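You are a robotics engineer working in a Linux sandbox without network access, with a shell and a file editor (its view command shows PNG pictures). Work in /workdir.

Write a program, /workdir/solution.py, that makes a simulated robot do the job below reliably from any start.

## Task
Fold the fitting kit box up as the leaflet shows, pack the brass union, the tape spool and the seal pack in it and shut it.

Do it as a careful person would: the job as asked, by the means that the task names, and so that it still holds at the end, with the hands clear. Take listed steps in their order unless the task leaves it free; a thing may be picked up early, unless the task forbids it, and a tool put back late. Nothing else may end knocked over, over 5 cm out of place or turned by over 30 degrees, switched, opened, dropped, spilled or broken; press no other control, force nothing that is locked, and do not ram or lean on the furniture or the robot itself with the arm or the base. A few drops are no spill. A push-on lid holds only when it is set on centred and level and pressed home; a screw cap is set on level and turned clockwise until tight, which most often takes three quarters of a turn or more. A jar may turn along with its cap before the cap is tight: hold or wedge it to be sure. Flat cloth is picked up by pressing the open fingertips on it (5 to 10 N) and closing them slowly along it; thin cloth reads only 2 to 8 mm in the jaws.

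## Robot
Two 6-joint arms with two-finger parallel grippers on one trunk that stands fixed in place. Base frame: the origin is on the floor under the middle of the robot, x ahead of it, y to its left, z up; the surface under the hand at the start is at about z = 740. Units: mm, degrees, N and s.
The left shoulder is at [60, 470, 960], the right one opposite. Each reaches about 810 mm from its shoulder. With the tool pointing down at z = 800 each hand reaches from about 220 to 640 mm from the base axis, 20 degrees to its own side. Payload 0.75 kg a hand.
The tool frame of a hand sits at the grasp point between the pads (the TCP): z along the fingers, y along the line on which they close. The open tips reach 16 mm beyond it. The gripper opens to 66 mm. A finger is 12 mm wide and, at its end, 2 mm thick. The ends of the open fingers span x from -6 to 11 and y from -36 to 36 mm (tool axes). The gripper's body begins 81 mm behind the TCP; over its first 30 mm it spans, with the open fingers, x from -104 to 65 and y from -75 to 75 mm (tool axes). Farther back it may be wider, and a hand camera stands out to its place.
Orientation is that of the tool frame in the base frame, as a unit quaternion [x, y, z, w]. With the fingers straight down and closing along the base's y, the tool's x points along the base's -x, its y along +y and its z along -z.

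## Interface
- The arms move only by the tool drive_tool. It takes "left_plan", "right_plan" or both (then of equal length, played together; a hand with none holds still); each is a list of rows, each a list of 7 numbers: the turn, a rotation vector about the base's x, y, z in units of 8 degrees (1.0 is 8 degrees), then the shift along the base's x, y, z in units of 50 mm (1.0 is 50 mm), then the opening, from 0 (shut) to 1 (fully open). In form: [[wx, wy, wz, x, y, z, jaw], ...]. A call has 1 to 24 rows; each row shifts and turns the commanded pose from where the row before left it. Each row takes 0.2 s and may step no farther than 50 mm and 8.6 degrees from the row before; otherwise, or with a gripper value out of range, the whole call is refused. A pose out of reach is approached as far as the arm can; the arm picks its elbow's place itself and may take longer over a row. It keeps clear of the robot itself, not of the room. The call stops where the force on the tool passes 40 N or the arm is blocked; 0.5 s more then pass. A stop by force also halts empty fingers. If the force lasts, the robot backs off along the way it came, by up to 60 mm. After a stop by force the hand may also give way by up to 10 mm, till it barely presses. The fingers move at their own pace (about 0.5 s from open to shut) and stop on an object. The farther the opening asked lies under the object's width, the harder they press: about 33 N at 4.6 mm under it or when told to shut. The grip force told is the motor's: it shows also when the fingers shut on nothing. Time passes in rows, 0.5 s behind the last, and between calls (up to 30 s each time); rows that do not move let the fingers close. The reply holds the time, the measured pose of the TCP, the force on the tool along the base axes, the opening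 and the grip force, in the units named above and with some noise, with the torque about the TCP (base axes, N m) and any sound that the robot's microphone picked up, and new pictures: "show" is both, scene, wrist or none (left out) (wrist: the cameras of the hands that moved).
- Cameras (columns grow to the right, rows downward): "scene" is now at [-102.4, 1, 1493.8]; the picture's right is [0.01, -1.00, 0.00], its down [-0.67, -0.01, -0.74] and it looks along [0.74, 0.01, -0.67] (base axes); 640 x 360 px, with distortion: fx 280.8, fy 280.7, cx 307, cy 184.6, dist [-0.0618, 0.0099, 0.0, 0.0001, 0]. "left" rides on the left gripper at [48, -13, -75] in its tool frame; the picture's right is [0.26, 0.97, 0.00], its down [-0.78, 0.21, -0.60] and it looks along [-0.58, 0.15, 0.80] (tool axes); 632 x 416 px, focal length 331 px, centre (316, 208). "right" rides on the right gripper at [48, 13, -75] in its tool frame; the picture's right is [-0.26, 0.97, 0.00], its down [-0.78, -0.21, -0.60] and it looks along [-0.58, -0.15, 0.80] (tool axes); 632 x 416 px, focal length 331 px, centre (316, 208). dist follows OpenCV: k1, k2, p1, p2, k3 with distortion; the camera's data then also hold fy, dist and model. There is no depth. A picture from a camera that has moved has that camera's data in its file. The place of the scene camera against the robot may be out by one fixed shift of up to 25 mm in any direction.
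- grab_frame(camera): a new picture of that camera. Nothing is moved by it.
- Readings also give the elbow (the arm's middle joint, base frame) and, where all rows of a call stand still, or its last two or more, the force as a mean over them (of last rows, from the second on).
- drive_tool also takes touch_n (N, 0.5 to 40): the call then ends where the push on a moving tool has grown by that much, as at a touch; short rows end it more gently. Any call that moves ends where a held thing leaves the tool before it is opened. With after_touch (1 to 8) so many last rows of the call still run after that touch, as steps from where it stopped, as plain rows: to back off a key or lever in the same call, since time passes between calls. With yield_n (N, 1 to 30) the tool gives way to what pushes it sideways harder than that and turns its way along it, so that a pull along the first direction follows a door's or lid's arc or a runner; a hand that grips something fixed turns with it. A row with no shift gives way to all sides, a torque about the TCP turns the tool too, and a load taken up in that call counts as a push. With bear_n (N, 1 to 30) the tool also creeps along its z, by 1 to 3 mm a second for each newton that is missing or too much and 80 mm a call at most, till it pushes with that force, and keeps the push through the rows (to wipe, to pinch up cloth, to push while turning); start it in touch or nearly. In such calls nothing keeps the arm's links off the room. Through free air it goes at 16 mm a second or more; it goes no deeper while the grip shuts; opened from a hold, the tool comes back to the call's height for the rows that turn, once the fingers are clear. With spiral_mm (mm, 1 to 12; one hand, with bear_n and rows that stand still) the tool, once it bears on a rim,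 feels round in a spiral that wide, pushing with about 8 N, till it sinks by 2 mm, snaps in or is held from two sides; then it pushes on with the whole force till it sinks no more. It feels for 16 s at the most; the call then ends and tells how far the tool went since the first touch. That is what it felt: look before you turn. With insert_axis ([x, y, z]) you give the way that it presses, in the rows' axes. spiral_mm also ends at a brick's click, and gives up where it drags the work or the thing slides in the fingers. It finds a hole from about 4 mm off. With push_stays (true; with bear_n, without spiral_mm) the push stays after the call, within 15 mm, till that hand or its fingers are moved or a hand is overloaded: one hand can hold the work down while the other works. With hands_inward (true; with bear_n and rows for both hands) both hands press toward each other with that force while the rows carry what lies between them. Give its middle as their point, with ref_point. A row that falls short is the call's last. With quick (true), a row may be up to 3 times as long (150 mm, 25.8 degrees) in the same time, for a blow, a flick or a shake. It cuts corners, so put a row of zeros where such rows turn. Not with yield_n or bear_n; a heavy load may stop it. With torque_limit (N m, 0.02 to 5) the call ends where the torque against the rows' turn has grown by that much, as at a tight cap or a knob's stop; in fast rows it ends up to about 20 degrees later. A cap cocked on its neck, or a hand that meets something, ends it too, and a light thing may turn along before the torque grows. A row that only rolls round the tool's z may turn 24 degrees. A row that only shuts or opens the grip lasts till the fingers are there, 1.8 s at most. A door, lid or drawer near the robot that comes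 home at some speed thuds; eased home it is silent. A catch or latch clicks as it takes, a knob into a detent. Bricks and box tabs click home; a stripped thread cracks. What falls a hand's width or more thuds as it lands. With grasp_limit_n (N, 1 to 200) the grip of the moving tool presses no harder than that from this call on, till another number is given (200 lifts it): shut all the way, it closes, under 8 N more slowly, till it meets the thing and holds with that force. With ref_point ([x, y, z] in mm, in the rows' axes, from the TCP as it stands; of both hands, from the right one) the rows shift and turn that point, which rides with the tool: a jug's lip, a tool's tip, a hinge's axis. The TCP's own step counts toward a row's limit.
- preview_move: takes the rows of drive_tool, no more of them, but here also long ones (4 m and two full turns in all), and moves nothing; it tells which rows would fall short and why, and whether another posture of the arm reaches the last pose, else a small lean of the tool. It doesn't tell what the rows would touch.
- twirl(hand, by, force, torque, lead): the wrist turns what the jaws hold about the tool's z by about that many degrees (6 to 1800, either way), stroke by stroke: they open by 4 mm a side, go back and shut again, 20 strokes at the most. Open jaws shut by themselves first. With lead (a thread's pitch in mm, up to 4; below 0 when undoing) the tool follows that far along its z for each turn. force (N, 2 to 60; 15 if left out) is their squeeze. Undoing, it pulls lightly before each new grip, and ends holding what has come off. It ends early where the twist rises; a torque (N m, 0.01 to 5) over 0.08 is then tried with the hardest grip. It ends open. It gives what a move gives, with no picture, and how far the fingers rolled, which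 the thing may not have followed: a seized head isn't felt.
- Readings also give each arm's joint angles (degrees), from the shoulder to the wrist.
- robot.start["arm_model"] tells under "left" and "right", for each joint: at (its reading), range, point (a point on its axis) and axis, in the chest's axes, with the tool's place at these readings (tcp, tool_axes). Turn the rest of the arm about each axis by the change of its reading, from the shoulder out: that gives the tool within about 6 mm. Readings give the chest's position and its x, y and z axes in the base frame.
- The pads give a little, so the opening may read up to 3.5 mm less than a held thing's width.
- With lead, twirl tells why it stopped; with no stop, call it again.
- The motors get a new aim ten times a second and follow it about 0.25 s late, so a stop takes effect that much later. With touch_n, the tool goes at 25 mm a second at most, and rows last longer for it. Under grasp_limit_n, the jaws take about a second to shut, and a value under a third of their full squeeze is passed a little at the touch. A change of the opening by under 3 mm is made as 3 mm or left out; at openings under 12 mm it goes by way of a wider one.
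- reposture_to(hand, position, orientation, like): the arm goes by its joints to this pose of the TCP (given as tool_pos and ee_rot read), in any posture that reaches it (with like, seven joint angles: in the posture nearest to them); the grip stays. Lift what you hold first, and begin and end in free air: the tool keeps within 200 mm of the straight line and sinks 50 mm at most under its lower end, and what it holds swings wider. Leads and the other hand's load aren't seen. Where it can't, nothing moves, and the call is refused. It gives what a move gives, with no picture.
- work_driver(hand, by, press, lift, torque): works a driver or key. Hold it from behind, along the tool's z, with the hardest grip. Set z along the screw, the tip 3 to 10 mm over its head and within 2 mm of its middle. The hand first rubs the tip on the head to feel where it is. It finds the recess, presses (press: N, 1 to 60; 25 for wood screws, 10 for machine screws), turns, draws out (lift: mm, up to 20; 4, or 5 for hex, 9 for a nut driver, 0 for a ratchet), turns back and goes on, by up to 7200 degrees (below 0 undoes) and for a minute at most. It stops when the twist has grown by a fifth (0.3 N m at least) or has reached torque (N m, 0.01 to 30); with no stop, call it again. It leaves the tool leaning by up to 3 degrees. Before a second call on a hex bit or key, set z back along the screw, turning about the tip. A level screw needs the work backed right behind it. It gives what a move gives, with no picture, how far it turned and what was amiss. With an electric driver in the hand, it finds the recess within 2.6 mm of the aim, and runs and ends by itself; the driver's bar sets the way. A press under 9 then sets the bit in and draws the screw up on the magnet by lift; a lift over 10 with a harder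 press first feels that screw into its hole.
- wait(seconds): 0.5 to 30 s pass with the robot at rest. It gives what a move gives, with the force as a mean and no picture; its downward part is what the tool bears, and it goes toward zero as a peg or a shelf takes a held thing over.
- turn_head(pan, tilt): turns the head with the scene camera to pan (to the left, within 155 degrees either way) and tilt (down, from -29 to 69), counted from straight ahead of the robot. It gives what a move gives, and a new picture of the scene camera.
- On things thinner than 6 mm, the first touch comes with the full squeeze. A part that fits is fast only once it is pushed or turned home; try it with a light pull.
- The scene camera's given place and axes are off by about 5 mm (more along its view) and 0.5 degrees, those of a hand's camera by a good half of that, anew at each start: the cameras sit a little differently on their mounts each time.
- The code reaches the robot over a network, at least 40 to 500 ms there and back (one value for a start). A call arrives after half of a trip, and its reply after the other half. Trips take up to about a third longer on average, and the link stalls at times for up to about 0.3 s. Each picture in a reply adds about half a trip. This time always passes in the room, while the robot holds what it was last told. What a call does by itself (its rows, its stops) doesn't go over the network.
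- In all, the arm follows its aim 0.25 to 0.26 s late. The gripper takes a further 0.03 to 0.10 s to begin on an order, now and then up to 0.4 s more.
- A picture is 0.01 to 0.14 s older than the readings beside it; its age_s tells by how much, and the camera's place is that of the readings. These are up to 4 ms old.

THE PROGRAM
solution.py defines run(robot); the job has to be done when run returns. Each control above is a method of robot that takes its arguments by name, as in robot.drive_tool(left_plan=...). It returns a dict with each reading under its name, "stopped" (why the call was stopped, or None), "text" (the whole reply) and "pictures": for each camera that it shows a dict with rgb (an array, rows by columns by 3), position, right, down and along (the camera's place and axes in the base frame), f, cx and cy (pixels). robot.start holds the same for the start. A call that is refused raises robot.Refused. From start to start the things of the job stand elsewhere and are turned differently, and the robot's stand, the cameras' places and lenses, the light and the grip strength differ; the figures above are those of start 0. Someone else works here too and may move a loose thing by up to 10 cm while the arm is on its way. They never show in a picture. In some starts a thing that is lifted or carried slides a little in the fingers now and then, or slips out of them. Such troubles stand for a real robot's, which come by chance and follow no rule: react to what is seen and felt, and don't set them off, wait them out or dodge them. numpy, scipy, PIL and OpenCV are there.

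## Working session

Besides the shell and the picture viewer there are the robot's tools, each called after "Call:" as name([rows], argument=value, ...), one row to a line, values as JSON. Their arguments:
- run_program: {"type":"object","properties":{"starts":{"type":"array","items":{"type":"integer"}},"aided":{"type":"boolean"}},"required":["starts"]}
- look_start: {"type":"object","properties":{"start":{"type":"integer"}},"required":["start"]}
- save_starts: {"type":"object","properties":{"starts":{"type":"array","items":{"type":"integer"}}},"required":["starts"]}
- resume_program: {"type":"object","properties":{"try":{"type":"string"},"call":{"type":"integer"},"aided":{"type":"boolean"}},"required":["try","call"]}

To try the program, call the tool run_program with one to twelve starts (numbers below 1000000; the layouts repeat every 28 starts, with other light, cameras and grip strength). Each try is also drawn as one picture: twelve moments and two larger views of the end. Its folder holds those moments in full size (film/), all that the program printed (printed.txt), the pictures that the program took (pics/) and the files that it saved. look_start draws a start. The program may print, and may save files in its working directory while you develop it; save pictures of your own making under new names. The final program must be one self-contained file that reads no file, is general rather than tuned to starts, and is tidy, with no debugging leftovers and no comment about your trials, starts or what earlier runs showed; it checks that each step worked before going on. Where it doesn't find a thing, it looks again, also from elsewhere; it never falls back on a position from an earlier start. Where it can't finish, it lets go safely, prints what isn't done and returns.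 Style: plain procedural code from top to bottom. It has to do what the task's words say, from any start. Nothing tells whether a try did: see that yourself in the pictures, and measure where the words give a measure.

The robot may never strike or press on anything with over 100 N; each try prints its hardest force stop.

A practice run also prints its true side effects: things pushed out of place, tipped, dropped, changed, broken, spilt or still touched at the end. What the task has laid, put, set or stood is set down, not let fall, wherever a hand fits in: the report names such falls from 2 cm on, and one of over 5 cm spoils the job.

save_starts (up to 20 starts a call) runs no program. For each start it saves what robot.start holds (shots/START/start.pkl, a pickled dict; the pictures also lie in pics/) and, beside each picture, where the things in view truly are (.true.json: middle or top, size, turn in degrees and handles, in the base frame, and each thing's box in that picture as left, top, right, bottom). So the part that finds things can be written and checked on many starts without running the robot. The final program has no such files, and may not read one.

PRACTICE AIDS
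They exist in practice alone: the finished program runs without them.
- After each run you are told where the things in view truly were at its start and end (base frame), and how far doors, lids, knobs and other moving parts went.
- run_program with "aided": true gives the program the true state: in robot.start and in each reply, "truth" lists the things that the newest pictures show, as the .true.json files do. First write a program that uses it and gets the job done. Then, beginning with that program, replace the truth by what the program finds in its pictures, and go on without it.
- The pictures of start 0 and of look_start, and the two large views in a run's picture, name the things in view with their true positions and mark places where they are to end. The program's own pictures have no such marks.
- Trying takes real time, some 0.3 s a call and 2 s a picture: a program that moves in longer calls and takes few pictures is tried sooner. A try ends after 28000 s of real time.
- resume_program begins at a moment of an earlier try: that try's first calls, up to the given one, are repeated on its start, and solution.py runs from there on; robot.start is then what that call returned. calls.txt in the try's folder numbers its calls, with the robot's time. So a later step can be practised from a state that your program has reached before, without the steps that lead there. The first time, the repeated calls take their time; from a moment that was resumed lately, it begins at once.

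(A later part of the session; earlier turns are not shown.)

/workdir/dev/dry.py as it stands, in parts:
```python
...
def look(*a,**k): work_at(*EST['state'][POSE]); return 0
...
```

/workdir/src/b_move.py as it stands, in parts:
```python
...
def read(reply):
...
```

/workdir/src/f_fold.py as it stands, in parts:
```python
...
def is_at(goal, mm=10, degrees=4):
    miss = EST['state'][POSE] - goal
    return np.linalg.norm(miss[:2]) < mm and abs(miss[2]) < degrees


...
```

```bash
cd /workdir && cat src/d_find.py src/e_parts.py
```

```text
# ---------------------------------------------------------------- finding the box and the parts

# For each part: height of its pattern, half its length, its width between the jaws, the least score of a match.
PARTS = {'tape spool': (18, 26, 52, .42), 'seal pack': (22, 37, 42, .65), 'brass union': (9, 19, 38, .45)}
BENCH = GRID[:, abs(GRID[0, :, 1]) < 600]
HEAD_POSES = ((0, 52), (20, 45), (-20, 45), (0, 62))


def colour_maps(shot):
    light = shot['light']
    tint = shot['warm'] / np.maximum(light, .45)
    maps = dict(brass=(tint - .7) / .25, blue=(-tint - .12) / .3, white=(light - 1.06) / .2 * (abs(tint) < .25),
                dark=(.8 - light) / .25)
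    return {colour: np.float32(image.clip(0, 1) * shot['clear']) for colour, image in maps.items()}


def part_pattern(name, yaw, mm):
    """Where the part shows which colour from above."""
    reach = int((PARTS[name][1] + 10) / mm) * mm
    x, y = np.moveaxis(make_grid(0, 0, reach, reach, mm)[..., :2] @ rz(yaw)[:2, :2], 2, 0)
    radius, label = np.hypot(x, y), (abs(x) < 31) & (abs(y) < 21)
    if name == 'brass union':
        return dict(brass=radius < 19)
    if name == 'tape spool':
        ring = (radius > 13.5) & (radius < 22.5)
        return dict(blue=(radius < 30) & ~ring, white=ring, dark=radius < 12)
    return dict(blue=label & (y > 5), white=label & (y <= 5))


def match_part(shot, name, grid):
    """The best match of the part on the grid: its score from 0 to 1, x, y and yaw."""
    mm = grid[1, 0, 0] - grid[0, 0, 0]
    views = {colour: top_view(shot, image, grid + PARTS[name][0] * Z) for colour, image in colour_maps(shot).items()}
    best = (0, 0, 0, 0)
    for yaw in np.arange(0, 360, 3 * mm) if name == 'seal pack' else [0]:
        pattern, scores = part_pattern(name, yaw, mm), 1
        for colour, field in pattern.items():
            energy = cv2.boxFilter(views[colour] ** 2 + .01, -1, field.shape, normalize=False)
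            scores = scores * (cv2.filter2D(views[colour], -1, np.float32(field)) / np.sqrt(energy * field.sum())).clip(0)
        _, score, _, (column, row) = cv2.minMaxLoc(scores)
        best = max(best, (score ** (1 / len(pattern)), *grid[row, column, :2], yaw))
    return best


def turn_head(pan, tilt):
    read(LINK['robot'].turn_head(pan=pan * LINK['mirror'][1, 1], tilt=tilt))


def find_blank():
    for pose in HEAD_POSES:
        turn_head(*pose)
        shot = shoot('scene')
        search_box(shot, range(0, 360, 4))
        if fit(shot) > .5:
            return
    raise RuntimeError('the box is not in sight')


def find_part(name):
    """The part's x, y and yaw, as the scene camera shows them."""
    for number, pose in enumerate(HEAD_POSES + HEAD_POSES[:1]):
        if number:
            park(*SIDE)
            turn_head(*pose)
        score, *found = match_part(shoot('scene'), name, BENCH)
        if score > PARTS[name][3]:
            return np.array(found)
    raise RuntimeError(f'the {name} is not in sight')


def expect(name, value, spread=4):
    assume(HINGE[name], value, spread)


def scan_hinge(shots, name):
    """Set a hinge to the angle at which the box best covers the card in the shots."""
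    state, scores = EST['state'].copy(), {}
    for value in angle(name) + np.arange(-130, 131, 5):
        if -4 < value < 140:
            state[HINGE[name]] = value
            covered = sum((draw_box(shot, state) * shot['card']).sum() / shot['area'] for shot in shots)
            scores[value] = covered - 3 * abs(value - angle(name))
    expect(name, max(scores, key=scores.get), 5)


def look(*cameras, moved=4, hinges=()):
    """Bring the estimate of the box up to date and lay the working frame on it.  Returns how far it had moved."""
    before = EST['state'][POSE].copy()
    EST['cover'][POSE, POSE] += np.diag([moved, moved, moved / 2]) ** 2
    shots = [shoot(camera) for camera in cameras]
    for name in hinges:
        scan_hinge(shots, name)
    if max([fit(shot) for shot in shots]) <= .5:
        shot = shoot('scene')
        if fit(shot) <= .5:
            search_box(shot, before[2] + np.arange(-44, 45, 4))
            if fit(shot) <= .5:
                raise RuntimeError('the box is not in sight, or not in the shape it should have')
    work_at(*EST['state'][POSE])
    return np.linalg.norm((EST['state'][POSE] - before) * [1, 1, 2])


def calibrate(hand):
    """Learn the errors of an arm and its camera from several views of the blank."""
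    s = SIDE[hand]
    x, y = EST['state'][:2]
    target = np.array([min(x, 410), max(s * y + 60, 110) * s, 0])
    work_at(0, 0, 0)
    for number, (tilt, roll) in enumerate(((0, 0), (5, -100), (30, 90), (25, 165))):
        axes = tool(-70 * s, tilt, roll * s)
        place = target - 190 * axes @ ARM[hand]['mount'][1][:, 2]
        if solve(hand, place, axes) is not None:
            swing(hand, place, axes, 1)
            go(2)
            shot = shoot(hand)
            if number == 0:
                fit(shot, finger_edges)
            fit(shot)
    park(hand)


# ---------------------------------------------------------------- handling the parts

HOME = np.array([385.0, 5, 184])  # where both hands reach all of the box
SLOTS = ((30, -28), (-32, -28), (30, 36), (-32, 36))


def hand_for(y):
    return 'left' if y > 0 else 'right'


def lean_for(hand, x, y):
    """The direction away from the shoulder, and how far the tool has to lean that way to reach the table there."""
    way = [x, y] - shoulder(hand)[:2]
    return heading(way), np.degrees(np.arcsin(np.clip((np.linalg.norm(way) - 575) / (HAND + 16), 0, .8)))


def grasp_pose(name, x, y, yaw):
    hand = hand_for(y)
    outward, lean = lean_for(hand, x, y)
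    roll = (outward - yaw + 90) % 180 - 90 if name == 'seal pack' else 0
    axes = tool(outward, lean, roll)
    return np.array([x, y, 5 + 25 * abs(axes[2, 1])]), axes


def holds(hand):
    return ARM[hand]['width'] > 12


def pick(name, found):
    """Look at the part from close by, grip it and lift it a little.  Returns the grip's height, or None."""
    hand = hand_for(found[1])
    work_at(0, 0, 0)
    for _ in range(3):
        place, axes = grasp_pose(name, *found)
        swing(hand, place - 60 * axes[:, 2], axes, 1)
        go(2)
        score, *seen = match_part(shoot(hand), name, make_grid(*found[:2], 130, 130, 1))
        if score < PARTS[name][3] or hand_for(seen[1]) != hand:
            return None
        stayed, found = np.linalg.norm(seen[:2] - found[:2]) < 15, np.array(seen)
        if stayed:
            break
    place, axes = grasp_pose(name, *found)
    line(hand, place - 30 * axes[:, 2], axes, mm=15)
    go(1)
    lag = (tip_at(hand, 'aim') - tip_at(hand)) * [1, 1, .5]
    line(hand, place + lag, mm=10)
    go(1)
    line(hand, jaw=0, rows=5)
    go(2, grasp_limit_n=20)
    height = tip_at(hand)[2]
    line(hand, tip_at(hand, 'aim') + 16 * Z, mm=8)
    go(1)
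    return height if holds(hand) else None


def put_down(hand, place):
    """Lower the part till it stands, and let go of it.  Returns whether the hand still had it then."""
    line(hand, place + 12 * Z, mm=12)
    line(hand, place, force=-3 * Z, mm=4)
    go(2)
    had = holds(hand)
    line(hand, jaw=min((ARM[hand]['width'] + 11) / 66, 1), force=0 * Z)
    go(3, grasp_limit_n=200)
    rise(hand, 75)
    go()
    return had


def let_go(hand):
    line(hand, jaw=1, rows=2)
    go(1, grasp_limit_n=200)
    park(hand)


def first_pose():
    """Where the blank lies for its near side wall: far enough out that there is table in front of that wall."""
    return np.r_[np.clip(EST['state'][0], HOME[0], 455), HOME[1:]]


def room_to_work():
    """For each point of the grid, its distance from where the blank and the hands will pass."""
    taken = (abs(GRID[..., 0] - HOME[0]) < 50) & (abs(GRID[..., 1] + 20) < 370)
    for pose in np.r_[np.linspace(EST['state'][POSE], first_pose(), 8), [HOME]]:
        local = (GRID[..., :2] - pose[:2]) @ rz(pose[2])[:2, :2]
        taken |= (abs(local - [0, 69]) < [133, 260]).all(2)
    return GRID_MM * cv2.distanceTransform(np.uint8(~taken), cv2.DIST_L2, 5)


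def move_aside(name):
    """Move the part if it is in the way or hard to reach.  Returns whether it could be left where it was."""
    found, room = find_part(name), room_to_work()
    hand, distance = hand_for(found[1]), np.linalg.norm(GRID[..., :2] - found[:2], axis=2)
    if room.flat[distance.argmin()] > PARTS[name][1] + 12 and lean_for(hand, *found[:2])[1] < 3:
        return True
    free = (room > 65) & (GRID[..., 0] > 350) & (GRID[..., 0] < 540) & (abs(GRID[..., 1] - 390 * SIDE[hand]) < 130)
    shot = shoot('scene')
    for other in PARTS:
        score, x, y, _ = match_part(shot, other, BENCH)
        if other != name and score > PARTS[other][3]:
            free &= np.linalg.norm(GRID[..., :2] - [x, y], axis=2) > 100
    x, y, _ = GRID.reshape(-1, 3)[np.where(free, distance, np.inf).argmin()]
    height = pick(name, found)
    if height is not None:
        line(hand, tip_at(hand, 'aim') + 17 * Z)
        line(hand, np.array([x, y, height + 33]), mm=20)
        put_down(hand, np.array([x, y, height]))
    let_go(hand)
    return False
```

```bash
cd /workdir && cat src/f_fold.py src/g_shut.py src/h_run.py
```

```text
# ---------------------------------------------------------------- folding

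PRESS = 18  # with which one hand holds the box down


def hover(poses, **how):
    """Bring hands to poses at the box (place, axes, jaw), looking again till the box is where it was thought to be."""
    for _ in range(3):
        for hand, pose in poses.items():
            swing(hand, *pose)
        go(1)
        if look('scene', *[hand for hand, pose in poses.items() if pose[2] == 1], **how) < 15:
            return


def press_on(hand, place, force=PRESS):
    """From above, set the shut fingertips on the card and press."""
    line(hand, np.add(place, 10 * Z), tip=lowest_tip(tip_pose(hand, 'aim')[1]), mm=25)
    line(hand, np.array(place), force=-2 * Z, mm=3)
    line(hand, force=-force * Z, rows=3)


def push(hand, place, force, **how):
    """One hand pushes while the other, which holds the box down, braces it."""
    line(hand, None if place is None else np.array(place, float), force=force, **how)
    rows = len(ARM[hand]['rows']) - len(ARM[OTHER[hand]]['rows'])
    line(OTHER[hand], force=force * [-.6, -.6, 0] - PRESS * Z, rows=max(rows, 1))


def is_at(goal, mm=10, degrees=4):
    miss = EST['state'][POSE] - goal
    return np.linalg.norm(miss[:2]) < mm and abs(miss[2]) < degrees


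def drag_blank(goal):
    """Slide the blank to a pose with a hand pressed on each of its ends."""
    if is_at(goal):
        return True
    spots = {'left': np.array([0, -115, 3.0]), 'right': np.array([0, 215, 3.0])}
    leaning = {}
    for hand in SIDE:
        outward, lean = lean_for(hand, *(FRAME['origin'] + FRAME['axes'] @ spots[hand])[:2])
        leaning[hand] = tool(outward, lean + 8, 0)
    hover({hand: (spots[hand] + 90 * Z, FRAME['axes'].T @ leaning[hand], 0) for hand in SIDE})
    for hand in SIDE:
        press_on(hand, spots[hand], 14)
    go()
    for _ in range(4):
        start, spots = EST['state'][POSE].copy(), {hand: tip_at(hand) * [1, 1, 0] + 3 * Z for hand in SIDE}
        count = 2 + int(max(abs(goal - start) / [10, 10, 3]))
        for pose in np.linspace(start, goal, count + 1)[1:]:
            work_at(*pose)
            for hand in SIDE:
                way = (spots[hand] - tip_at(hand, 'aim')) * [1, 1, 0]
                pull = 5.5 * way / (np.linalg.norm(way) + .2)
                line(hand, spots[hand], FRAME['axes'].T @ leaning[hand], force=pull - 14 * Z, mm=99, deg=99)
        for hand in SIDE:
            line(hand, rows=2)
            line(hand, force=-14 * Z, rows=2)
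        go()
        EST['state'][POSE] = goal
        look('scene', moved=12)
        for hand in SIDE:
            line(hand, tip_at(hand) * [1, 1, 0] + 3 * Z)
        if is_at(goal, 5, 2):
            break
    withdraw(*SIDE)
    look('scene')
    return is_at(goal)


def lift_edge(hinge, out, length, force, top):
    """Press the left hand's outer finger against the edge of a flat panel and bend the panel up a little by friction."""
    edge = hinge + out * length
    line('left', edge + 7 * out + 10 * Z, tip=lowest_tip(tip_pose('left', 'aim')[1], out), mm=20)
    line('left', edge + 6 * out, force=-4 * Z, mm=3)
    go(2)
    level = tip_at('left')[2]
    if level < -4:
        return False
    hinge, edge = hinge + level * Z, edge + level * Z
    push('left', edge - out, -5 * out - 2 * Z, mm=4)
    push('left', None, -force * out - Z, rows=3)
    for bend in range(4, top + 30, 4):
        c, s = cos_sin(bend)
        push('left', hinge + length * (c * out + s * Z), -force * out + min(bend, 12) / 4 * Z, mm=20)
        if bend >= top:
            go()
            if tip_at('left')[2] - level > length * cos_sin(top - 2)[1]:
                break
    push('left', tip_at('left') + out * (10 + length * (1 - c)), 0 * Z, rows=2)
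    go()
    return True


def fold_side(m):
    """Stand up a side wall; m is 1 for the one near the robot.  Card springs back, so it is bent far over."""
    name, out, holder = ('side', m), m * X, np.array([-50 * m, 35, 3])
    hover({'left': ((107 * m, -20, 80), ry(5 * m) @ tool(90, 20 - 5 * m, 180), 1),
           'right': (holder + 90 * Z, tool(-90, 20, 180), 0)})
    press_on('right', holder)
    go()
    if angle(name) < 10:
        if not lift_edge(np.array([81.5 * m, -20, 0]), out, 51, 14, 28):
            withdraw(*SIDE)
            return drag_blank(EST['state'][POSE] + [25, 0, 0]) and False
        expect(name, 12, 8)
        look('left', 'scene')
    line('left', np.array([140 * m, -20, 8]), tip=lowest_tip(tip_pose('left', 'aim')[1], out), mm=10)
    line('left', np.array([139 * m, -20, 1]), mm=4)
    push('left', (131 * m, -20, 1), -5 * out, mm=4)
    for bend, force in ((20, 10), (32, 10), (45, 8), (60, 6), (75, 5), (90, 4.5)):
        c, s = cos_sin(bend)
        push('left', (m * (83 + 51 * c), -20, 51 * s - np.interp(bend, [20, 90], [8, 13])), -force * out, mm=6)
    for bend, force in ((105, 4.5), (120, 4.5), (135, 4.5), (150, 12 - m)):
        c, s = cos_sin(bend)
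        push('left', (m * (81.5 + 38 * c + 1.5 * s), -20, 1.5 + 38 * s - 1.5 * c), force * (c * Z - s * out), mm=6, rows=3)
    go()
    wait(8)
    push('left', (112 * m, -20, 45), 0 * Z, mm=10)
    line('left', np.array([100 * m, -50, 100]))
    withdraw(*SIDE)
    expect(name, 90)
    look('scene', moved=8, hinges=[name])
    return angle(name) > 78


def fold_ear(m, e):
    """Turn in an ear of a side wall; e is -1 at the front wall and 1 at the back wall."""
    name, hand = ('ear', m, e), 'left' if e < 0 else 'right'
    hinge, holder = np.array([81.5 * m, 78.1 * e, 0]), np.array([0, -110 * e, 3])

    def grip(bend, roll):
        return hinge + rz(m * e * bend) @ [0, 39 * e, 31], rz(m * e * bend) @ tool(90 * e, 0, roll)

    def in_range(first, roll):
        joints = [solve(hand, *grip(bend, roll)) for bend in np.linspace(first, 154, 9)]
        return all(q is not None and abs(q[5]) < 169 for q in joints) and abs(np.diff(joints, axis=0)).max() < 90

    first, roll = next(((first, roll) for first in range(-25, 30, 5) for roll in (0, 180) if in_range(first, roll)), (0, 0))
    place, axes = grip(max(first, angle(name) - 25), roll)
    hover({hand: (place + 65 * Z, axes, 1), OTHER[hand]: (holder + 110 * Z, tool(90 * e, 20, 180), 0)})
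    press_on(OTHER[hand], holder)
    line(hand, place, mm=12)
    go()
    line(hand, jaw=0, rows=3)
    go(1)
    if ARM[hand]['width'] > 1:
        for bend in np.linspace(max(first, angle(name) - 25), 154, 22)[1:]:
            line(hand, *grip(bend, roll), deg=8.5)
        go()
        wait(9)
        for bend in np.linspace(154, 90, 8)[1:]:
            line(hand, *grip(bend, roll), force=-2 * m * X - Z, deg=10)
        line(hand, rows=2)
        expect(name, 90)
    line(hand, jaw=.35, force=0 * Z, rows=3)
    withdraw(*SIDE)
    look('scene', moved=8, hinges=[name])
    return angle(name) > 75


def across(tilt):
    """Tool axes of the left hand with its jaws across the front wall."""
    return tool(90, tilt, -90)


INNER_FINGER, OUTER_FINGER = (3.5, 33 * np.sign(across(0)[1, 1]), 16), (3.5, -33 * np.sign(across(0)[1, 1]), 16)


def raise_front():
    """Stand up the front wall and bend its top over.  Returns whether the wall came up."""
    if angle('front') < 8:
        lift_edge(np.array([0, -81.5, 0]), -Y, 106.9, 9, 44)
        expect('front', 13, 6)
        expect('top', 4)
        look('left', 'scene')
    line('left', np.array([0, -215, 60]), across(35), jaw=0, tip=INNER_FINGER)
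    line('left', np.array([0, -195, 10]), across(50))
    line('left', np.array([0, -170, 10]), mm=15)
    for bend in range(20, 91, 10):
        c, s = cos_sin(bend)
        push('left', (0, -83 - 82 * c, 1.5 + 82 * s), 2.5 * (s * Y + c * Z), mm=20)
    push('left', None, 2.5 * Y, jaw=.85, rows=7)
    for bend in range(10, 91, 10):
        (c, s), arm = cos_sin(bend), np.interp(bend, [0, 40], [33, 40])
        push('left', (0, -81.5 + arm * s - 1.5 * c, 52.5 + arm * c + 1.5 * s), 6 * (c * Y - s * Z),
             axes=across(50 - bend / 9), mm=8)
    go()
    wait(3)
    push('left', (0, -58, 78), 0 * Z, mm=8)
    go()


def roll_inner_wall():
    """With one finger behind the front wall, the other one turns the inner wall down into the box."""
    for bend in range(0, 91, 10):
        (c, s), tilt = cos_sin(bend), np.interp(bend, [0, 30, 60, 90], [40, 25, 12, 0])
        y = -74.7 + 33 * c + 1.5 * s
        push('left', (0, y - 1, 52.5 - 33 * s + 1.5 * c), -5 * c * Z, axes=across(tilt),
             jaw=(y + 83) / cos_sin(tilt)[0] / 66, mm=6)
        if bend in (0, 30, 60, 90):
            go(1)


def pinch_inner_wall():
    """Pinch both walls low down and rock them, so that the tabs ride over the floor.  Returns whether they lie together."""
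    line('left', tip=OUTER_FINGER)
    for _ in range(4):
        push('left', (0, -84, 14), 0 * Z, jaw=min(ARM['left']['width'] + 8, 34) / 66, axes=across(0), rows=3)
        go(1)
        push('left', None, 0 * Z, jaw=max(ARM['left']['width'] - 8, 8) / 66, grip=0, rows=3)
        go(1)
        if ARM['left']['width'] < 10.5:
            break
        rock = .8 * np.degrees(np.arctan((ARM['left']['width'] - 8) / 38))
        push('left', (0, -83, 14), 0 * Z, axes=across(rock), deg=2, grip=0)
        go(1)
    together = 5 < ARM['left']['width'] < 10.5
    push('left', (0, -90, 14), 0 * Z, jaw=.4, axes=across(0), rows=5)
    go(1)
    return together


def lock_tabs():
    """Slide down the lightly pinched walls, then press on their top.  Returns whether the tabs were heard to click."""
    line('left', np.array([0, -79, 20]), tip=PAD_END, rows=3)
    line('left', jaw=0, rows=5)
    heard = go(2, grasp_limit_n=14)
    for force in (10, 15, 20, 25):
        line('left', np.array([0, -79, 18]), force=-force * Z, rows=2)
        heard += go(1)
        if tip_at('left')[2] < 9:
            break
    line('left', tip_at('left'), force=0 * Z, rows=2)
    line('left', jaw=.4, rows=3)
    go(1, grasp_limit_n=200)
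    rise('left', 72)
    swing('left', (0, -77, 75), tool(90, 0, 180), 0)
    line('left', np.array([0, -77, 55]), mm=5)
    line('left', force=-22 * Z, rows=5)
    return 'click' in heard + go(2)


def fold_front():
    holder = np.array([0, 38, 3])
    hover({'left': ((0, -165, 80), across(10), 1), 'right': (holder + 110 * Z, tool(-90, 27, 180), 0)})
    press_on('right', holder)
    go()
    raise_front()
    roll_inner_wall()
    locked = pinch_inner_wall() and lock_tabs()
    withdraw(*SIDE)
    for name in ('front', 'top', 'inner'):
        expect(name, 90, 1)
    look('scene', moved=8)
    return locked


def lid_axes(bend):
    """Along and across a panel that is bent up by this much about an axis along x."""
    c, s = cos_sin(bend)
    return np.array([0, c, s]), np.array([0, -s, c])


def axes_from(z, x):
    return np.array([x, np.cross(z, x), z]).T


BACK_HINGE = np.array([0, 81.5, 1.5])


def tip_tray(pitch, **how):
    """The left hand, which grips the front wall, tips the box about its front edge."""
    line('left', [0, -83, min(pitch, 4)] + rx(pitch) @ [0, 5, 12], rx(pitch) @ across(0), **how)


def grip_tray():
    hover({'left': ((0, -78, 85), across(0), 1)})
    line('left', jaw=.6)
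    tip_tray(0, mm=15)
    line('left', jaw=0, rows=3)
    go(1)
    if 5 < ARM['left']['width'] < 11:
        return True
    line('left', jaw=.6, rows=2)
    withdraw('left')
    return False


def centre_tray():
    """Slide the gripped box back to where both hands reach it, and press it on the table."""
    if not is_at(HOME, 8, 2.5):
        place, axes = tip_pose('left')
        line('left', force=0 * Z, rows=2)
        work_at(*HOME)
        line('left', place + 2 * Z, axes, mm=8, deg=2)
        go(2)
        look('scene', moved=8)
        line('left', *tip_pose('left'))
    line('left', force=-PRESS * Z, rows=2)
    go()


def raise_back():
    """Tip the box so that the right hand gets under the lid, then set it down and push the lid upright."""
    def under(pitch, bend):
        along, inward = lid_axes(bend)
        return -83 * Y + rx(pitch) @ (BACK_HINGE + 150 * along - 2 * inward + 83 * Y)

    swing('right', (0, 330, 260), tool(-90, 60, 90), 0)
    line('right', np.array([0, 370, 170]), tool(-90, 80, 90))
    go()
    for pitch in range(5, 41, 5):
        tip_tray(pitch, force=0 * Z)
    go()
    line('right', under(40, -9))
    go()
    for pitch in range(35, -1, -5):
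        tip_tray(pitch)
        line('right', under(pitch, np.interp(pitch, [0, 40], [65, -9])), mm=99)
    line('left', force=-PRESS * Z, rows=2)
    go()
    for bend in (73, 80, 86, 90):
        line('right', under(0, bend), force=1.5 * lid_axes(bend)[1])
    go()
    wait(8)
    for bend in (75, 60, 45, 30):
        line('right', under(0, bend), force=0 * Z)
    line('right', under(0, 30) + [0, 130, 30])
    line('right', np.array([0, 360, 200]), tool(-90, 55, 90), jaw=1)
    go()
    expect('back', 38)
    expect('lid', 0, 2)
    look('scene', moved=5, hinges=['back'])
    return angle('back') > 30


def lid_slope():
    """The angle under which the middle of the lid is seen from the back wall's hinge."""
    return angle('back') + .7 * angle('lid')


def fold_wing(m):
    """Grip a wing from the lid's end and bend it over."""
    name, (c, s) = ('wing', m), cos_sin(15)

    def grip(bend, slope, depth=166):
        along, inward = lid_axes(slope)
        out = m * X * cos_sin(bend)[0] + inward * cos_sin(bend)[1]
        return BACK_HINGE + 77 * m * X + depth * along + 32 * out, axes_from(-c * along - s * out, c * out - s * along)

    first, raised = (0, 60) if m > 0 else (20, 50)
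    hover({'right': (grip(0, lid_slope() + 2, 275)[0], grip(first, lid_slope() + 2)[1], 1)})
    slope = lid_slope() + 2
    line('right', grip(angle(name), slope)[0], mm=25)
    line('right', jaw=0, rows=3)
    go(1)
    gripped = ARM['right']['width'] > 1
    if gripped:
        for bend in np.linspace(max(first, angle(name)), 135, 18)[1:]:
            line('right', *grip(bend, np.interp(bend, [0, 60], [slope, raised])), deg=8.5)
        go()
        wait(8)
        for t in np.linspace(0, 1, 7)[1:]:
            line('right', *grip(135 - 54 * t, raised + (slope - raised) * t), deg=10)
        expect(name, 78, 6)
    line('right', jaw=.4, rows=3)
    line('right', tip_at('right', 'aim') + 110 * lid_axes(slope)[0], mm=25)
    go()
    return gripped


def crease_wing(m):
    """Pinch wing and lid together from both sides of their crease, so that the wing stays turned in."""
    c, s = cos_sin(15)

    def pinch(bend, slope, depth=163, back=0):
        (along, inward), (half_c, half_s) = lid_axes(slope), cos_sin(bend / 2)
        middle = half_c * inward - half_s * m * X
        return (BACK_HINGE + 77 * m * X + depth * along + middle * (31 * half_s - 1.5 * half_c - back),
                axes_from(s * middle - c * along, -c * middle - s * along), (62 * half_c + 3 * half_s) / 66)

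    hover({'right': (*pinch(78, lid_slope(), 270, 8)[:2], 1)})
    slope = lid_slope()
    line('right', *pinch(78, slope, 163, 8)[:2], tip=(-1.5, 0, 16), mm=25)
    line('right', *pinch(78, slope), rows=2)
    line('right', *pinch(83, 62), mm=15)
    for bend in np.linspace(83, 165, 10)[1:]:
        line('right', *pinch(bend, 62), rows=2)
    go(1)
    pinched = ARM['right']['width'] > 4
    wait(8)
    for bend in np.linspace(165, 85, 6)[1:]:
        line('right', *pinch(bend, 62))
    line('right', *pinch(85, slope, 163, 8)[:2], jaw=1)
    line('right', pinch(85, slope, 270, 8)[0], mm=25)
    go()
    expect(('wing', m), 94)
    return pinched


def fold_flap():
    def grip(bend, slope, reach=22):
        out = lid_axes(slope + bend)[0]
        return BACK_HINGE + 204 * lid_axes(slope)[0] + reach * out, axes_from(-out, X)

    hover({'right': (*grip(angle('flap'), lid_slope(), 75), 1)})
    slope, first = lid_slope(), angle('flap')
    line('right', *grip(first, slope), mm=25)
    line('right', jaw=0, rows=3)
    go(1)
    gripped, last = ARM['right']['width'] > 1, first
    if gripped:
        for bend in np.linspace(first, 108, 16)[1:]:
            line('right', *grip(bend, slope), deg=8.5)
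        go()
        wait(9)
        for last in np.linspace(108, 65, 7)[1:]:
            line('right', *grip(last, slope), deg=8.5)
        expect('flap', 62, 6)
    line('right', jaw=.4, rows=3)
    line('right', *grip(last, slope, 75), mm=25)
    go()
    return gripped


# ---------------------------------------------------------------- packing and shutting

def pack(name, slots):
    """Take a part from the table and set it down in a free place in the box."""
    look('scene')
    found = find_part(name)
    hand = hand_for(found[1])
    if lean_for(hand, *found[:2])[1] > 5:
        move_aside(name)
        return False
    height = pick(name, found)
    if height is None:
        let_go(hand)
        return False
    look('scene')
    slot = min(slots, key=lambda slot: np.linalg.norm(np.r_[slot, 0] - from_base(*shoulder(hand)[:2], 0)))
    axes, over = tool(90 * SIDE[hand], 0, 0), height + (75 if hand == 'left' else 200)
    rise(hand, over)
    line(hand, np.r_[slot[0], -150 if hand == 'left' else 220, over], axes)
    line(hand, np.r_[slot, height + 75])
    go(2)
    lag = (tip_at(hand, 'aim') - tip_at(hand)) * [1, 1, 0]
    placed = holds(hand) and put_down(hand, np.r_[slot, height + 3] + lag)
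    if placed:
        slots.remove(slot)
    rise(hand, 100 if hand == 'left' else 200)
    let_go(hand)
    return placed


def behind_lid(tilt):
    return tool(-90, tilt, 90)


def on_lid(back, bend, reach):
    """A point on the outside of the lid, and the direction in which to push there."""
    along, inward = lid_axes(back + bend)
    return BACK_HINGE + 51 * lid_axes(back)[0] + reach * along - 1.5 * inward, inward


def straddle(bend, force, brace):
    """One finger of the right hand pushes the lid down, the other one keeps the back wall upright."""
    place, inward = on_lid(90, bend, 57)
    line('right', place, behind_lid(np.degrees(np.arccos((83 - place[1]) / 66))), force=force * inward - brace * Y,
         mm=99, deg=99)


def shut_lid():
    brace = tool(90, 50, 180)
    hover({'left': ((0, -120, 110), brace, 1), 'right': ((0, 350, 220), behind_lid(60), 0)})
    slope, flap = lid_slope(), angle('flap')
    line('left', np.array([0, -100, 44]))
    line('left', np.array([0, -85, 42]), force=.5 * Y, mm=5)
    line('right', on_lid(slope - 14, 0, 134)[0] + 60 * Y, behind_lid(78), tip=(3.5, -33 * np.sign(behind_lid(0)[1, 1]), 16))
    line('right', on_lid(slope - 8, 0, 134)[0])
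    go()
    for back in np.linspace(slope, 90, 7):
        place, inward = on_lid(back, 0, np.interp(back, [slope, 90], [134, 100]))
        line('right', place, force=1.5 * inward, mm=20)
    line('left', force=1.5 * Y, rows=6)
    go()
    for bend in range(5, 63, 3):
        reach = np.interp(bend, [0, 30], [100, 57])
        (place, inward), force = on_lid(90, bend, reach), np.interp(bend, [0, 16, 40], [150, 260, 200]) / reach
        line('right', place, behind_lid(np.interp(bend, [0, 30, 45, 62], [78, 45, 37, 31])),
             jaw=np.interp(bend, [14, 45], [0, 1]), force=force * inward, mm=99, deg=99)
        line('left', force=-force * inward[1] * Y)
        if bend in (17, 29, 38, 47, 62):
            go(1)

    def on_flap(bend, flap, off=0):
        along, inward = lid_axes(90 + bend + flap)
        return on_lid(90, bend, 153)[0] + 1.5 * lid_axes(90 + bend)[1] + 26 * along - inward * (1.5 + off + 5 * abs(brace[:, 0] @ inward)), inward

    line('left', np.array([0, -125, 60]), force=0 * Y)
    line('left', np.array([0, -120, 125]))
    line('left', on_flap(62, flap, 10)[0])
    straddle(62, 3, 0)
    go(1)
    for t in np.linspace(0, 1, 11):
        (place, inward), force = on_flap(62 + 6 * t, flap + (108 - flap) * t), min(2.5 * t, 1) * 6
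        line('left', place, force=force * inward, mm=99)
        straddle(62 + 6 * t, 3 * (1 - t), force * inward[1])
    go(1)
    for t in np.linspace(0, 1, 6)[1:]:
        place, inward = on_flap(68 + 11 * t, 108 - 8 * t)
        line('left', place, force=6 * inward - Z, mm=99)
        straddle(68 + 11 * t, 3 * t, 6 * inward[1])
    go(1)
    for bend in (76, 79, 82):
        straddle(bend, 8, 5)
    go(1)
    line('left', force=0 * Y, rows=2)
    straddle(82, 8, 0)
    line('left', np.array([0, -110, 75]))
    line('left', np.array([0, -170, 130]))
    go(1)
    for bend in (85, 88, 90):
        straddle(bend, 10, 0)
    go(2)
    wait(5)
    straddle(90, 0, 0)
    line('right', tip_at('right', 'aim') + [0, 20, 20])
    withdraw(*SIDE)
    for name in ('back', 'lid', 'flap'):
        expect(name, 90)
    look('scene', moved=8)
    return True


# ---------------------------------------------------------------- the job

def until_done(what, step, *arguments, tries=3):
    LINK['doing'] = what
    for _ in range(tries):
        if step(*arguments):
            return
    raise RuntimeError('it failed each time')


def get_ready(robot):
    reply = robot.start
    for mirrored in (False, True):
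        start_estimate()
        connect(robot, reply, mirrored)
        note_mounts(robot.start)
        park(*SIDE)
        find_blank()
        reply = LINK['reply']
        if abs(EST['state'][2] - 180) <= 90:
            break
    for hand in SIDE:
        calibrate(hand)
    look('scene')


def clear_the_way():
    for name in PARTS:
        until_done(f'moving the {name} out of the way', move_aside, name, tries=5)


def fold_tray():
    until_done('laying the blank straight', drag_blank, first_pose())
    for m in (1, -1):
        until_done('folding the sides up', fold_side, m)
        until_done('laying the blank straight', drag_blank, HOME)
    for e in (-1, 1):
        for m in (1, -1):
            until_done('folding the ears in', fold_ear, m, e)
            until_done('laying the blank straight', drag_blank, HOME)
    until_done('folding the front wall', fold_front, tries=1)


def fold_lid():
    until_done('gripping the box', grip_tray)
    centre_tray()
    until_done('folding the back wall up', raise_back)
    for m in (1, -1):
        centre_tray()
        until_done('folding the wings in', fold_wing, m)
        until_done('folding the wings in', crease_wing, m)
    centre_tray()
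    until_done('folding the flap in', fold_flap)
    line('left', jaw=.6, force=0 * Z, rows=3)
    withdraw(*SIDE, height=230)
    park(*SIDE)


def pack_parts():
    slots = list(SLOTS)
    for name in PARTS:
        until_done(f'packing the {name}', pack, name, slots, tries=5)


def run(robot):
    get_ready(robot)
    clear_the_way()
    fold_tray()
    fold_lid()
    pack_parts()
    until_done('shutting the lid', shut_lid)
```

```bash
cd /workdir && cat dev/hook.py dev/build.py dev/dry.py dev/off.py tmp/d1.py
```

```text
# ================================================================ DEBUG HOOK
import pickle,base64,sys,time,traceback
np.set_printoptions(linewidth=220,suppress=True,precision=1)
SH={'inner wall':'inner','wall top':'top','front wall':'front','right front ear':('ear',1,-1),'left front ear':('ear',-1,-1),'right back ear':('ear',1,1),'left back ear':('ear',-1,1),'right side':('side',1),'left side':('side',-1),'right lid wing':('wing',1),'left lid wing':('wing',-1),'back wall':'back','lid':'lid','lid flap':'flap'}
DBG=dict(calls=0,ang={},truth={},snaps=[],shots=[],f=None,depth=0,items={})
def short(k): return k if isinstance(k,str) else k[0][0]+''.join('+' if v>0 else '-' for v in k[1:])
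def log(*a):
    if DBG['f'] is None: DBG['f']=open('log.txt','w')
    print(' '.join(' '.join(map(str,a)).split()),file=DBG['f'],flush=True)
def ints(v): return ' '.join(f'{x:.0f}' for x in v).replace('-0 ','0 ')
def true_box():
    T=DBG['truth']
    if 'fitting kit box' not in T: return None
    A=[0j]; B=[complex(*T['fitting kit box']['centre'][:2])]
    for n,p in {'front wall':-81.5j,'back wall':81.5j,'right side':81.5,'left side':-81.5}.items():
        if 'fitting kit box '+n in T: A.append(p); B.append(complex(*T['fitting kit box '+n]['pivot'][:2]))
    A=np.array(A);B=np.array(B); z=((B-B.mean())*np.conj(A-A.mean())).sum()+3000*np.exp(1j*np.radians(T['fitting kit box']['yaw'])); z/=abs(z); c=B.mean()-z*A.mean()
    x=np.array([c.real,c.imag,np.degrees(np.angle(z))%360])
    return x if LINK['mirror'][1,1]>0 else np.array([x[0],-x[1],(180-x[2])%360])
def news():
    s=''; T=DBG['truth']; b=true_box(); mir=LINK['mirror'][1,1]
    if b is not None:
        d=FRAME['axes'].T@(np.r_[b[:2],0]-FRAME['origin']); y=wrap(b[2]-heading(FRAME['axes'][:,0])); t=T['fitting kit box']
        if FRAME['origin'][0] and max(abs(d[0]),abs(d[1]),abs(y),t['tilt'],t['centre'][2]-741.5)>1.6: s+=f" box[{d[0]:.0f} {d[1]:.0f} {y:.0f}]"+(f"t{t['tilt']}" if t['tilt'] else '')
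    for n,x in T.items():
        if 'now' in x:
            k=SH[n[16:]]
            if mir<0 and not isinstance(k,str): k=(k[0],-k[1],*k[2:])
            if abs(x['now']-DBG['ang'].get(k,0))>.9: s+=f" {short(k)}={x['now']:.0f}"; DBG['ang'][k]=x['now']
        if n in PARTS:
            p=np.r_[x['centre'],x['tilt']]*[1,mir,1,1]
            if abs(p-DBG['items'].get(n,0)).max()>2.5: s+=f" {n[:5]}[{ints(p)}]"; DBG['items'][n]=p
    return s
class Spy:
    def __init__(s,robot): s.r=robot; s.start=robot.start; s.Refused=robot.Refused; s.see(robot.start)
    def see(s,r):
        if 'truth' in r: DBG['truth']={x['name']:x for x in r['truth']}
    def __getattr__(s,n):
        def f(**k):
            r=getattr(s.r,n)(**k); DBG['calls']+=1; s.see(r)
            extra=[l for l in r['text'].split('\n') if l.startswith(('heard','sound'))]
            if extra: log('  SOUND',extra)
            if r.get('stopped'): log('  STOP',r['stopped'][:90])
            return r
        return f
def caller():
    f=sys._getframe(2); return f'{f.f_code.co_name}:{f.f_lineno}'
def wrap_all():
    G=globals(); go0,fit0,wait0,develop0=G['go'],G['fit'],G['wait'],G['develop']
    def go(*a,**k):
        hands=[h for h in SIDE if ARM[h]['rows']]; who=caller()
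        try: return go0(*a,**k)
        finally:
            s=f"#{DBG['calls']} {LINK['reply']['time_s']:.0f}s {who}"
            for h in hands: s+=f" {h[0]}[{ints(tip_at(h))}] e[{ints(tip_at(h)-tip_at(h,'aim'))}] g{ARM[h]['width']:.0f}"
            log(s+news())
    def wait(t):
        wait0(t); s=news()
        if s: log(f"#{DBG['calls']} waited"+s)
    def fit(shot,*a):
        r=fit0(shot,*a); b=true_box(); x=EST['state']
        if a: log(f"  fingers {r:.2f}")
        else: log(f"  #{DBG['calls']} fit {shot['camera']} {r:.2f} at {ints(x[:3])}"+('' if b is None else f" err {np.r_[x[:2]-b[:2],wrap(x[2]-b[2])]} "+' '.join(f"{short(k)}{x[i]:.0f}/{DBG['ang'].get(k,0):.0f}" for k,i in HINGE.items() if abs(x[i]-DBG['ang'].get(k,0))>3)))
        return r
    def develop(camera,picture):
        DBG['shots'].append(dict(call=DBG['calls'],camera=camera,est=pickle.dumps((EST,ARM,LINK['mirror'])),truth=DBG['truth'],picture=dict(picture,rgb=cv2.imencode('.png',picture['rgb'])[1])))
        return develop0(camera,picture)
    G.update(go=go,fit=fit,wait=wait,develop=develop)
    def traced(n,f):
        def g(*a,**k):
            if DBG['depth']==0 and 'mirror' in LINK: DBG['snaps'].append((DBG['calls'],n,a,pickle.dumps(({q:G[q] for q in KEEP if q in G},LINK['mirror'],DBG['ang']))))
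            log(f"== {n}{a} call {DBG['calls']}"); DBG['depth']+=1
            try: r=f(*a,**k); log('   ->',r); return r
            except Exception as e: log('EXC',n,repr(e)); raise
            finally: DBG['depth']-=1
        return g
    for n in TRACE:
        if n in G: G[n]=traced(n,G[n])
KEEP=('ARM','FRAME','EST','FOUND')
TRACE='get_ready move_aside drag_blank fold_side fold_ear fold_front grip_tray centre_tray raise_back fold_wing crease_wing fold_flap pack shut_lid'.split()
run0=globals().get('run')
def run(robot):
    wrap_all(); robot=Spy(robot)
    try:
        if STATE:
            DBG['calls'],blob=pickle.loads(base64.b64decode(STATE)); g,mirror,DBG['ang']=pickle.loads(blob)
            for q,v in g.items(): globals()[q].update(v)
            LINK.update(robot=robot,mirror=mirror); read(robot.start)
        (globals().get('main') or run0)(robot)
    except Exception: log(traceback.format_exc()); print(traceback.format_exc()[-400:])
    finally:
        log('END',DBG['calls'],'calls',{short(k):round(v) for k,v in DBG['ang'].items()},'joint errors',EST['state'][17:29])
        pickle.dump(DBG['snaps'],open('snaps.pkl','wb')); pickle.dump(DBG['shots'],open('shots.pkl','wb'))
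"""build.py [final | [main.py] [rundir call]]"""
import sys,glob,pickle,base64,os
os.chdir('/workdir'); a=sys.argv[1:]
s=''.join(open(f).read() for f in sorted(glob.glob('src/*.py')))
if a!=['final']:
    if a and a[0].endswith('.py'): s+='\n\n'+open(a.pop(0)).read()
    s+=open('dev/hook.py').read(); state=None
    if a:
        x=[x for x in pickle.load(open(glob.glob(f'runs/{a[0]}*/snaps.pkl')[0],'rb')) if x[0]==int(a[1])][-1]; print('resume at',x[:3]); state=base64.b64encode(pickle.dumps((x[0],x[3])))
    s+=f'STATE={state}\n'
open('solution.py','w').write(s); compile(s,'solution.py','exec')
"""dry run on an ideal robot: reach, clearance.  dry.py 'python code'"""
exec(open('/workdir/dev/off.py').read())
from scipy.spatial import cKDTree
def boxpts(x,y,z,s=7):
    g=[np.linspace(a,b,max(2,int(abs(b-a)/s)+1)) for a,b in (x,y,z)]; P=np.stack(np.meshgrid(*g,indexing='ij'),-1); m=np.zeros(P.shape[:3],bool)
    m[[0,-1]]=m[:,[0,-1]]=m[:,:,[0,-1]]=True; return P[m]
import functools
@functools.lru_cache(None)
def handpts(side,jaw):
    P=[boxpts((-17,28),(-75,75),(-105,-78)),boxpts((42,68),(-15*side-13,-15*side+13),(-98,-72)),boxpts((-38,16),(-18,18),(-145,-105)),boxpts((-106,-36),(-27,27),(-150,-95)),boxpts((-30,30),(-35,35),(-225,-145))]
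    for z in np.arange(16,-78,-5.):
        x=[np.interp(-z,[-16,50,78],v) for v in ([-1.5,-19,-17],[8.5,33,28])]; y=[np.interp(-z,[-16,50,78],v) for v in ([0,3,3],[1.5,23,23])]
        F=boxpts(x,y,(z,z),5)+[0,33*jaw,0]; P+=[F,F*[1,-1,1]]
    return np.vstack(P)
def panelpts():
    P=[]
    for (_,_,_,o),A,t in zip(PANELS.values(),*panel_frames(EST['state'])):
        o=np.float32(o); g=np.mgrid[o[:,0].min():o[:,0].max()+1:6,o[:,1].min():o[:,1].max()+1:6].reshape(2,-1).T
        g=np.array([p for p in g if cv2.pointPolygonTest(o,tuple(map(float,p)),True)>-.5]); P.append(np.c_[g,np.full(len(g),1.5)]@A.T+t)
    return np.vstack(P)
D=dict(hist={'left':[],'right':[]},cur={},swing=False,low=[],rows=0,fast=False,width=2,reach={},quiet=False)
add_row0,swing0=add_row,swing
def add_row(h,q,jaw,f,g=None): add_row0(h,q,jaw,f,g); D['hist'][h].append((q,jaw,D['swing']))
def swing(*a,**k):
    D['swing']=True
    try: swing0(*a,**k)
    finally: D['swing']=False
def go(settle=0,**k):
    who=caller(); hist,cur=D['hist'],D['cur']; best=low=plat=box=q4=999; reach=0; q1=-99; n=max(map(len,hist.values())); D['rows']+=n+settle+3; far=0
    for h in ARM: cur.setdefault(h,(ARM[h]['aim'],1,0))
    tree=None
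    for i in range(n):
        P={}
        for h in ARM:
            mv=i<len(hist[h])
            if mv: cur[h]=hist[h][i]
            q,j,sw=cur[h]; p,M,J,_=chain(h,q); reach=max(reach,np.linalg.norm(J[4]-J[0])); q1=max(q1,q[1]); q4=min(q4,abs(q[4]))
            if D['fast']: continue
            H=handpts(SIDE[h],round(j,1)); P[h]=H@M.T+p; low=min(low,P[h][H[:,2]<-40,2].min()-740); D['low'].append(P[h][P[h][:,2]<772][::7])
            plat=min(plat,np.linalg.norm(np.maximum(P[h][:,[0,2]]-[180,835],0),axis=1).min()); far=max(far,(P[h][:,0]-(P[h][:,2]-740)*.25).max())
            if sw and mv: tree=tree or cKDTree(panelpts()); box=min(box,tree.query(P[h],distance_upper_bound=40)[0].min())
            P[h]=np.vstack([P[h]]+[J[4]+(J[2]-J[4])*t+d for t in np.linspace(0,1,15) for d in np.vstack([np.eye(3),-np.eye(3)])*28])
        if P: best=min(best,cKDTree(P['left']).query(P['right'],distance_upper_bound=60)[0].min())
    for h in hist: hist[h].clear(); a=ARM[h]; a.update(read=a['aim'],rows=[],width=66*a['jaw'] if a['jaw']>.05 else D['width'])
    w=[f'{k} {v:.0f}' for k,v,bad in (('hands',best,best<25),('low',low,low<10),('platform',plat,plat<15),('reach',reach,reach>592),('q1',q1,q1>66),('q4',q4,q4<12),('box',box,box<15),('far',far,far>560)) if bad]
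    if w and not D['quiet']: print('  ',who,*w)
    return 'heard: click, click'
def wait(t): D['rows']+=5*t
def look(*a,**k): work_at(*EST['state'][POSE]); return 0
def begin(pose,**ang):
    st=pickle.load(open('/workdir/shots/13/start.pkl','rb')); start_estimate(); connect(None,st,False); note_mounts(st); D['cur'].clear(); EST['state'][:3]=pose
    for h in SIDE: D['hist'][h].clear()
    q=D['quiet']; D['quiet']=True; park(*SIDE); look(); withdraw(*SIDE); D['quiet']=q
def folded(stage):
    for n in HINGE:
        k=n if isinstance(n,str) else n[0]; order=dict(side=1,ear=2,front=3,top=3,inner=3,back=4,wing=5,flap=6,lid=9)[k]
        expect(n,dict(back=38,flap=62,wing=94).get(k,90) if order<=stage else 0)
def step(f,*a):
    r=D['rows']; print(f.__name__,a); x=f(*a); print(f'   -> {x} {(D["rows"]-r)/5:.0f}s')
if __name__=='__main__': exec(sys.argv[1])
"""offline helpers"""
import pickle,json,sys,time,glob
exec(''.join(open(f).read() for f in sorted(glob.glob('/workdir/src/*.py'))))
exec(open('/workdir/dev/hook.py').read().split('run0=')[0])
def shots(run):
    return pickle.load(open(glob.glob(f'/workdir/runs/{run}/shots.pkl')[0],'rb'))
def restore(s):
    e,a,m=pickle.loads(s['est']); EST.update(e); ARM.update(a); LINK['mirror']=m; DBG['truth']=s['truth']; work_at(*EST['state'][:3])
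    return develop(s['camera'],dict(s['picture'],rgb=cv2.imdecode(s['picture']['rgb'],1)))
def overlay(shot,scale=1):
    im=(shot['rgb']*110).clip(0,255).astype('u1')[...,::-1].copy(); im[shot['clear']==0]//=2; im=cv2.resize(im,None,fx=scale,fy=scale)
    for u in card_edges(shot,EST['state'])[0](EST['state']): cv2.circle(im,tuple(np.int32(((u+.5)*scale-.5)*16)),16,(0,0,255),-1,shift=4)
    return im
def montage(ims,n,name='tmp/a.png'):
    h=max(i.shape[0] for i in ims); w=max(i.shape[1] for i in ims); ims=[np.pad(i,((0,h-i.shape[0]),(0,w-i.shape[1]),(0,0))) for i in ims]
    ims+=[ims[0]*0]*(-len(ims)%n); cv2.imwrite(name,np.vstack([np.hstack(ims[i:i+n]) for i in range(0,len(ims),n)]))
def whole_job(pose):
    begin(pose); step(fold_side,1); step(fold_side,-1)
    for e in (-1,1):
      for m in (1,-1): step(fold_ear,m,e)
    D['width']=8; step(fold_front); step(grip_tray); step(raise_back)
    for m in (1,-1): step(fold_wing,m); step(crease_wing,m)
    step(fold_flap); line('left',jaw=.5); withdraw(*SIDE); step(shut_lid)
```

```bash
cd /workdir && python3 - <<'E'
import re
p='src/f_fold.py'; s=open(p).read()
s=s.replace('''    """Slide the blank to a pose with a hand pressed on each of its ends."""
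    if is_at(goal):''','''    """Slide the blank to a pose with a hand pressed on each of its ends."""
    look('scene')
    if is_at(goal):''')
open(p,'w').write(s)
E
python3 dev/build.py
```

```text
(no output)
```

Call:
run_program(starts=[13], aided=true)

```text
start 13: the program ran to its end; ended at 820 s after 316 calls; force stops 0; side effects: none; picture: runs/055_start13/film.png
truly, at the start (base frame, mm): fitting kit box middle [434.0, 18.0, 741.0], turned -168.0 degrees; brass union middle [547.0, 306.0, 752.0], turned -64.0 degrees; fitting kit box inside top [435.0, 16.0, 743.0], turned -168.0 degrees; tape spool middle [466.0, 386.0, 749.0], turned 74.0 degrees; seal pack middle [347.0, -353.0, 751.0], turned 55.0 degrees; fitting kit box right back ear middle [351.0, -109.0, 741.0], turned to 0.0 degrees (shut 90.0, open 0.0); fitting kit box right front ear middle [308.0, 101.0, 741.0], turned to -0.0 degrees (shut 90.0, open 0.0); fitting kit box right lid wing middle [383.0, -210.0, 741.0], turned to 0.0 degrees (shut 90.0, open 0.0); fitting kit box inner wall middle [401.0, 179.0, 741.0], turned to -0.0 degrees (shut 90.0, open 0.0); fitting kit box wall top middle [407.0, 151.0, 741.0], turned to -0.0 degrees (shut 90.0, open 0.0); fitting kit box right side middle [329.0, -4.0, 741.0], turned to -0.0 degrees (shut 90.0, open 0.0); fitting kit box front wall middle [412.0, 123.0, 741.0], turned to -0.0 degrees (shut 90.0, open 0.0); fitting kit box back wall middle [456.0, -87.0, 741.0], turned to -0.0 degrees (shut 90.0, open 0.0); fitting kit box lid middle [477.0, -187.0, 741.0], turned to 0.0 degrees (shut 90.0, open 0.0); fitting kit box left front ear middle [517.0, 145.0, 741.0], turned to -0.0 degrees (shut 90.0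, open 0.0); fitting kit box lid flap middle [497.0, -283.0, 741.0], turned to 0.0 degrees (shut 90.0, open 0.0)
truly, at the end (base frame, mm): fitting kit box middle [383.0, 18.0, 741.0], turned -178.0 degrees; brass union middle [413.0, 59.0, 755.0], turned -133.0 degrees; fitting kit box inside top [383.0, 16.0, 743.0], turned -178.0 degrees; tape spool middle [350.0, 47.0, 752.0], turned -3.0 degrees; seal pack middle [352.0, -20.0, 754.0], turned 91.0 degrees; fitting kit box wall top middle [380.0, 96.0, 793.0], turned to 89.5 degrees (shut 90.0, open 0.0); fitting kit box front wall middle [380.0, 100.0, 767.0], turned to 89.4 degrees (shut 90.0, open 0.0); fitting kit box inner wall middle [381.0, 92.0, 767.0], turned to 89.7 degrees (shut 90.0, open 0.0); fitting kit box back wall middle [385.0, -65.0, 767.0], turned to 87.7 degrees (shut 90.0, open 0.0); fitting kit box lid middle [383.0, 11.0, 789.0], turned to 94.5 degrees (shut 90.0, open 0.0); fitting kit box right side middle [301.0, 15.0, 767.0], turned to 89.7 degrees (shut 90.0, open 0.0); fitting kit box right lid wing middle [308.0, 11.0, 770.0], turned to 94.8 degrees (shut 90.0, open 0.0); fitting kit box left side middle [464.0, 20.0, 767.0], turned to 89.7 degrees (shut 90.0, open 0.0)
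truly, parts that move: fitting kit box right back ear turns from 90 (shut) to 0 (open) degrees: 0 at the start, -44.8 to 153.5 on the way, 89.5 at the end; fitting kit box right front ear turns from 90 (shut) to 0 (open) degrees: -0 at the start, -44.9 to 153.9 on the way, 89.6 at the end; fitting kit box right lid wing turns from 90 (shut) to 0 (open) degrees: 0 at the start, 0 to 162.7 on the way, 94.8 at the end; fitting kit box inner wall turns from 90 (shut) to 0 (open) degrees: -0 at the start, -0 to 110.4 on the way, 89.7 at the end; fitting kit box wall top turns from 90 (shut) to 0 (open) degrees: -0 at the start, -0 to 96.3 on the way, 89.5 at the end; fitting kit box right side turns from 90 (shut) to 0 (open) degrees: -0 at the start, -0 to 151 on the way, 89.7 at the end; fitting kit box front wall turns from 90 (shut) to 0 (open) degrees: -0 at the start, -0.1 to 90.5 on the way, 89.4 at the end; fitting kit box back wall turns from 90 (shut) to 0 (open) degrees: -0 at the start, -2.6 to 90.5 on the way, 87.7 at the end
```

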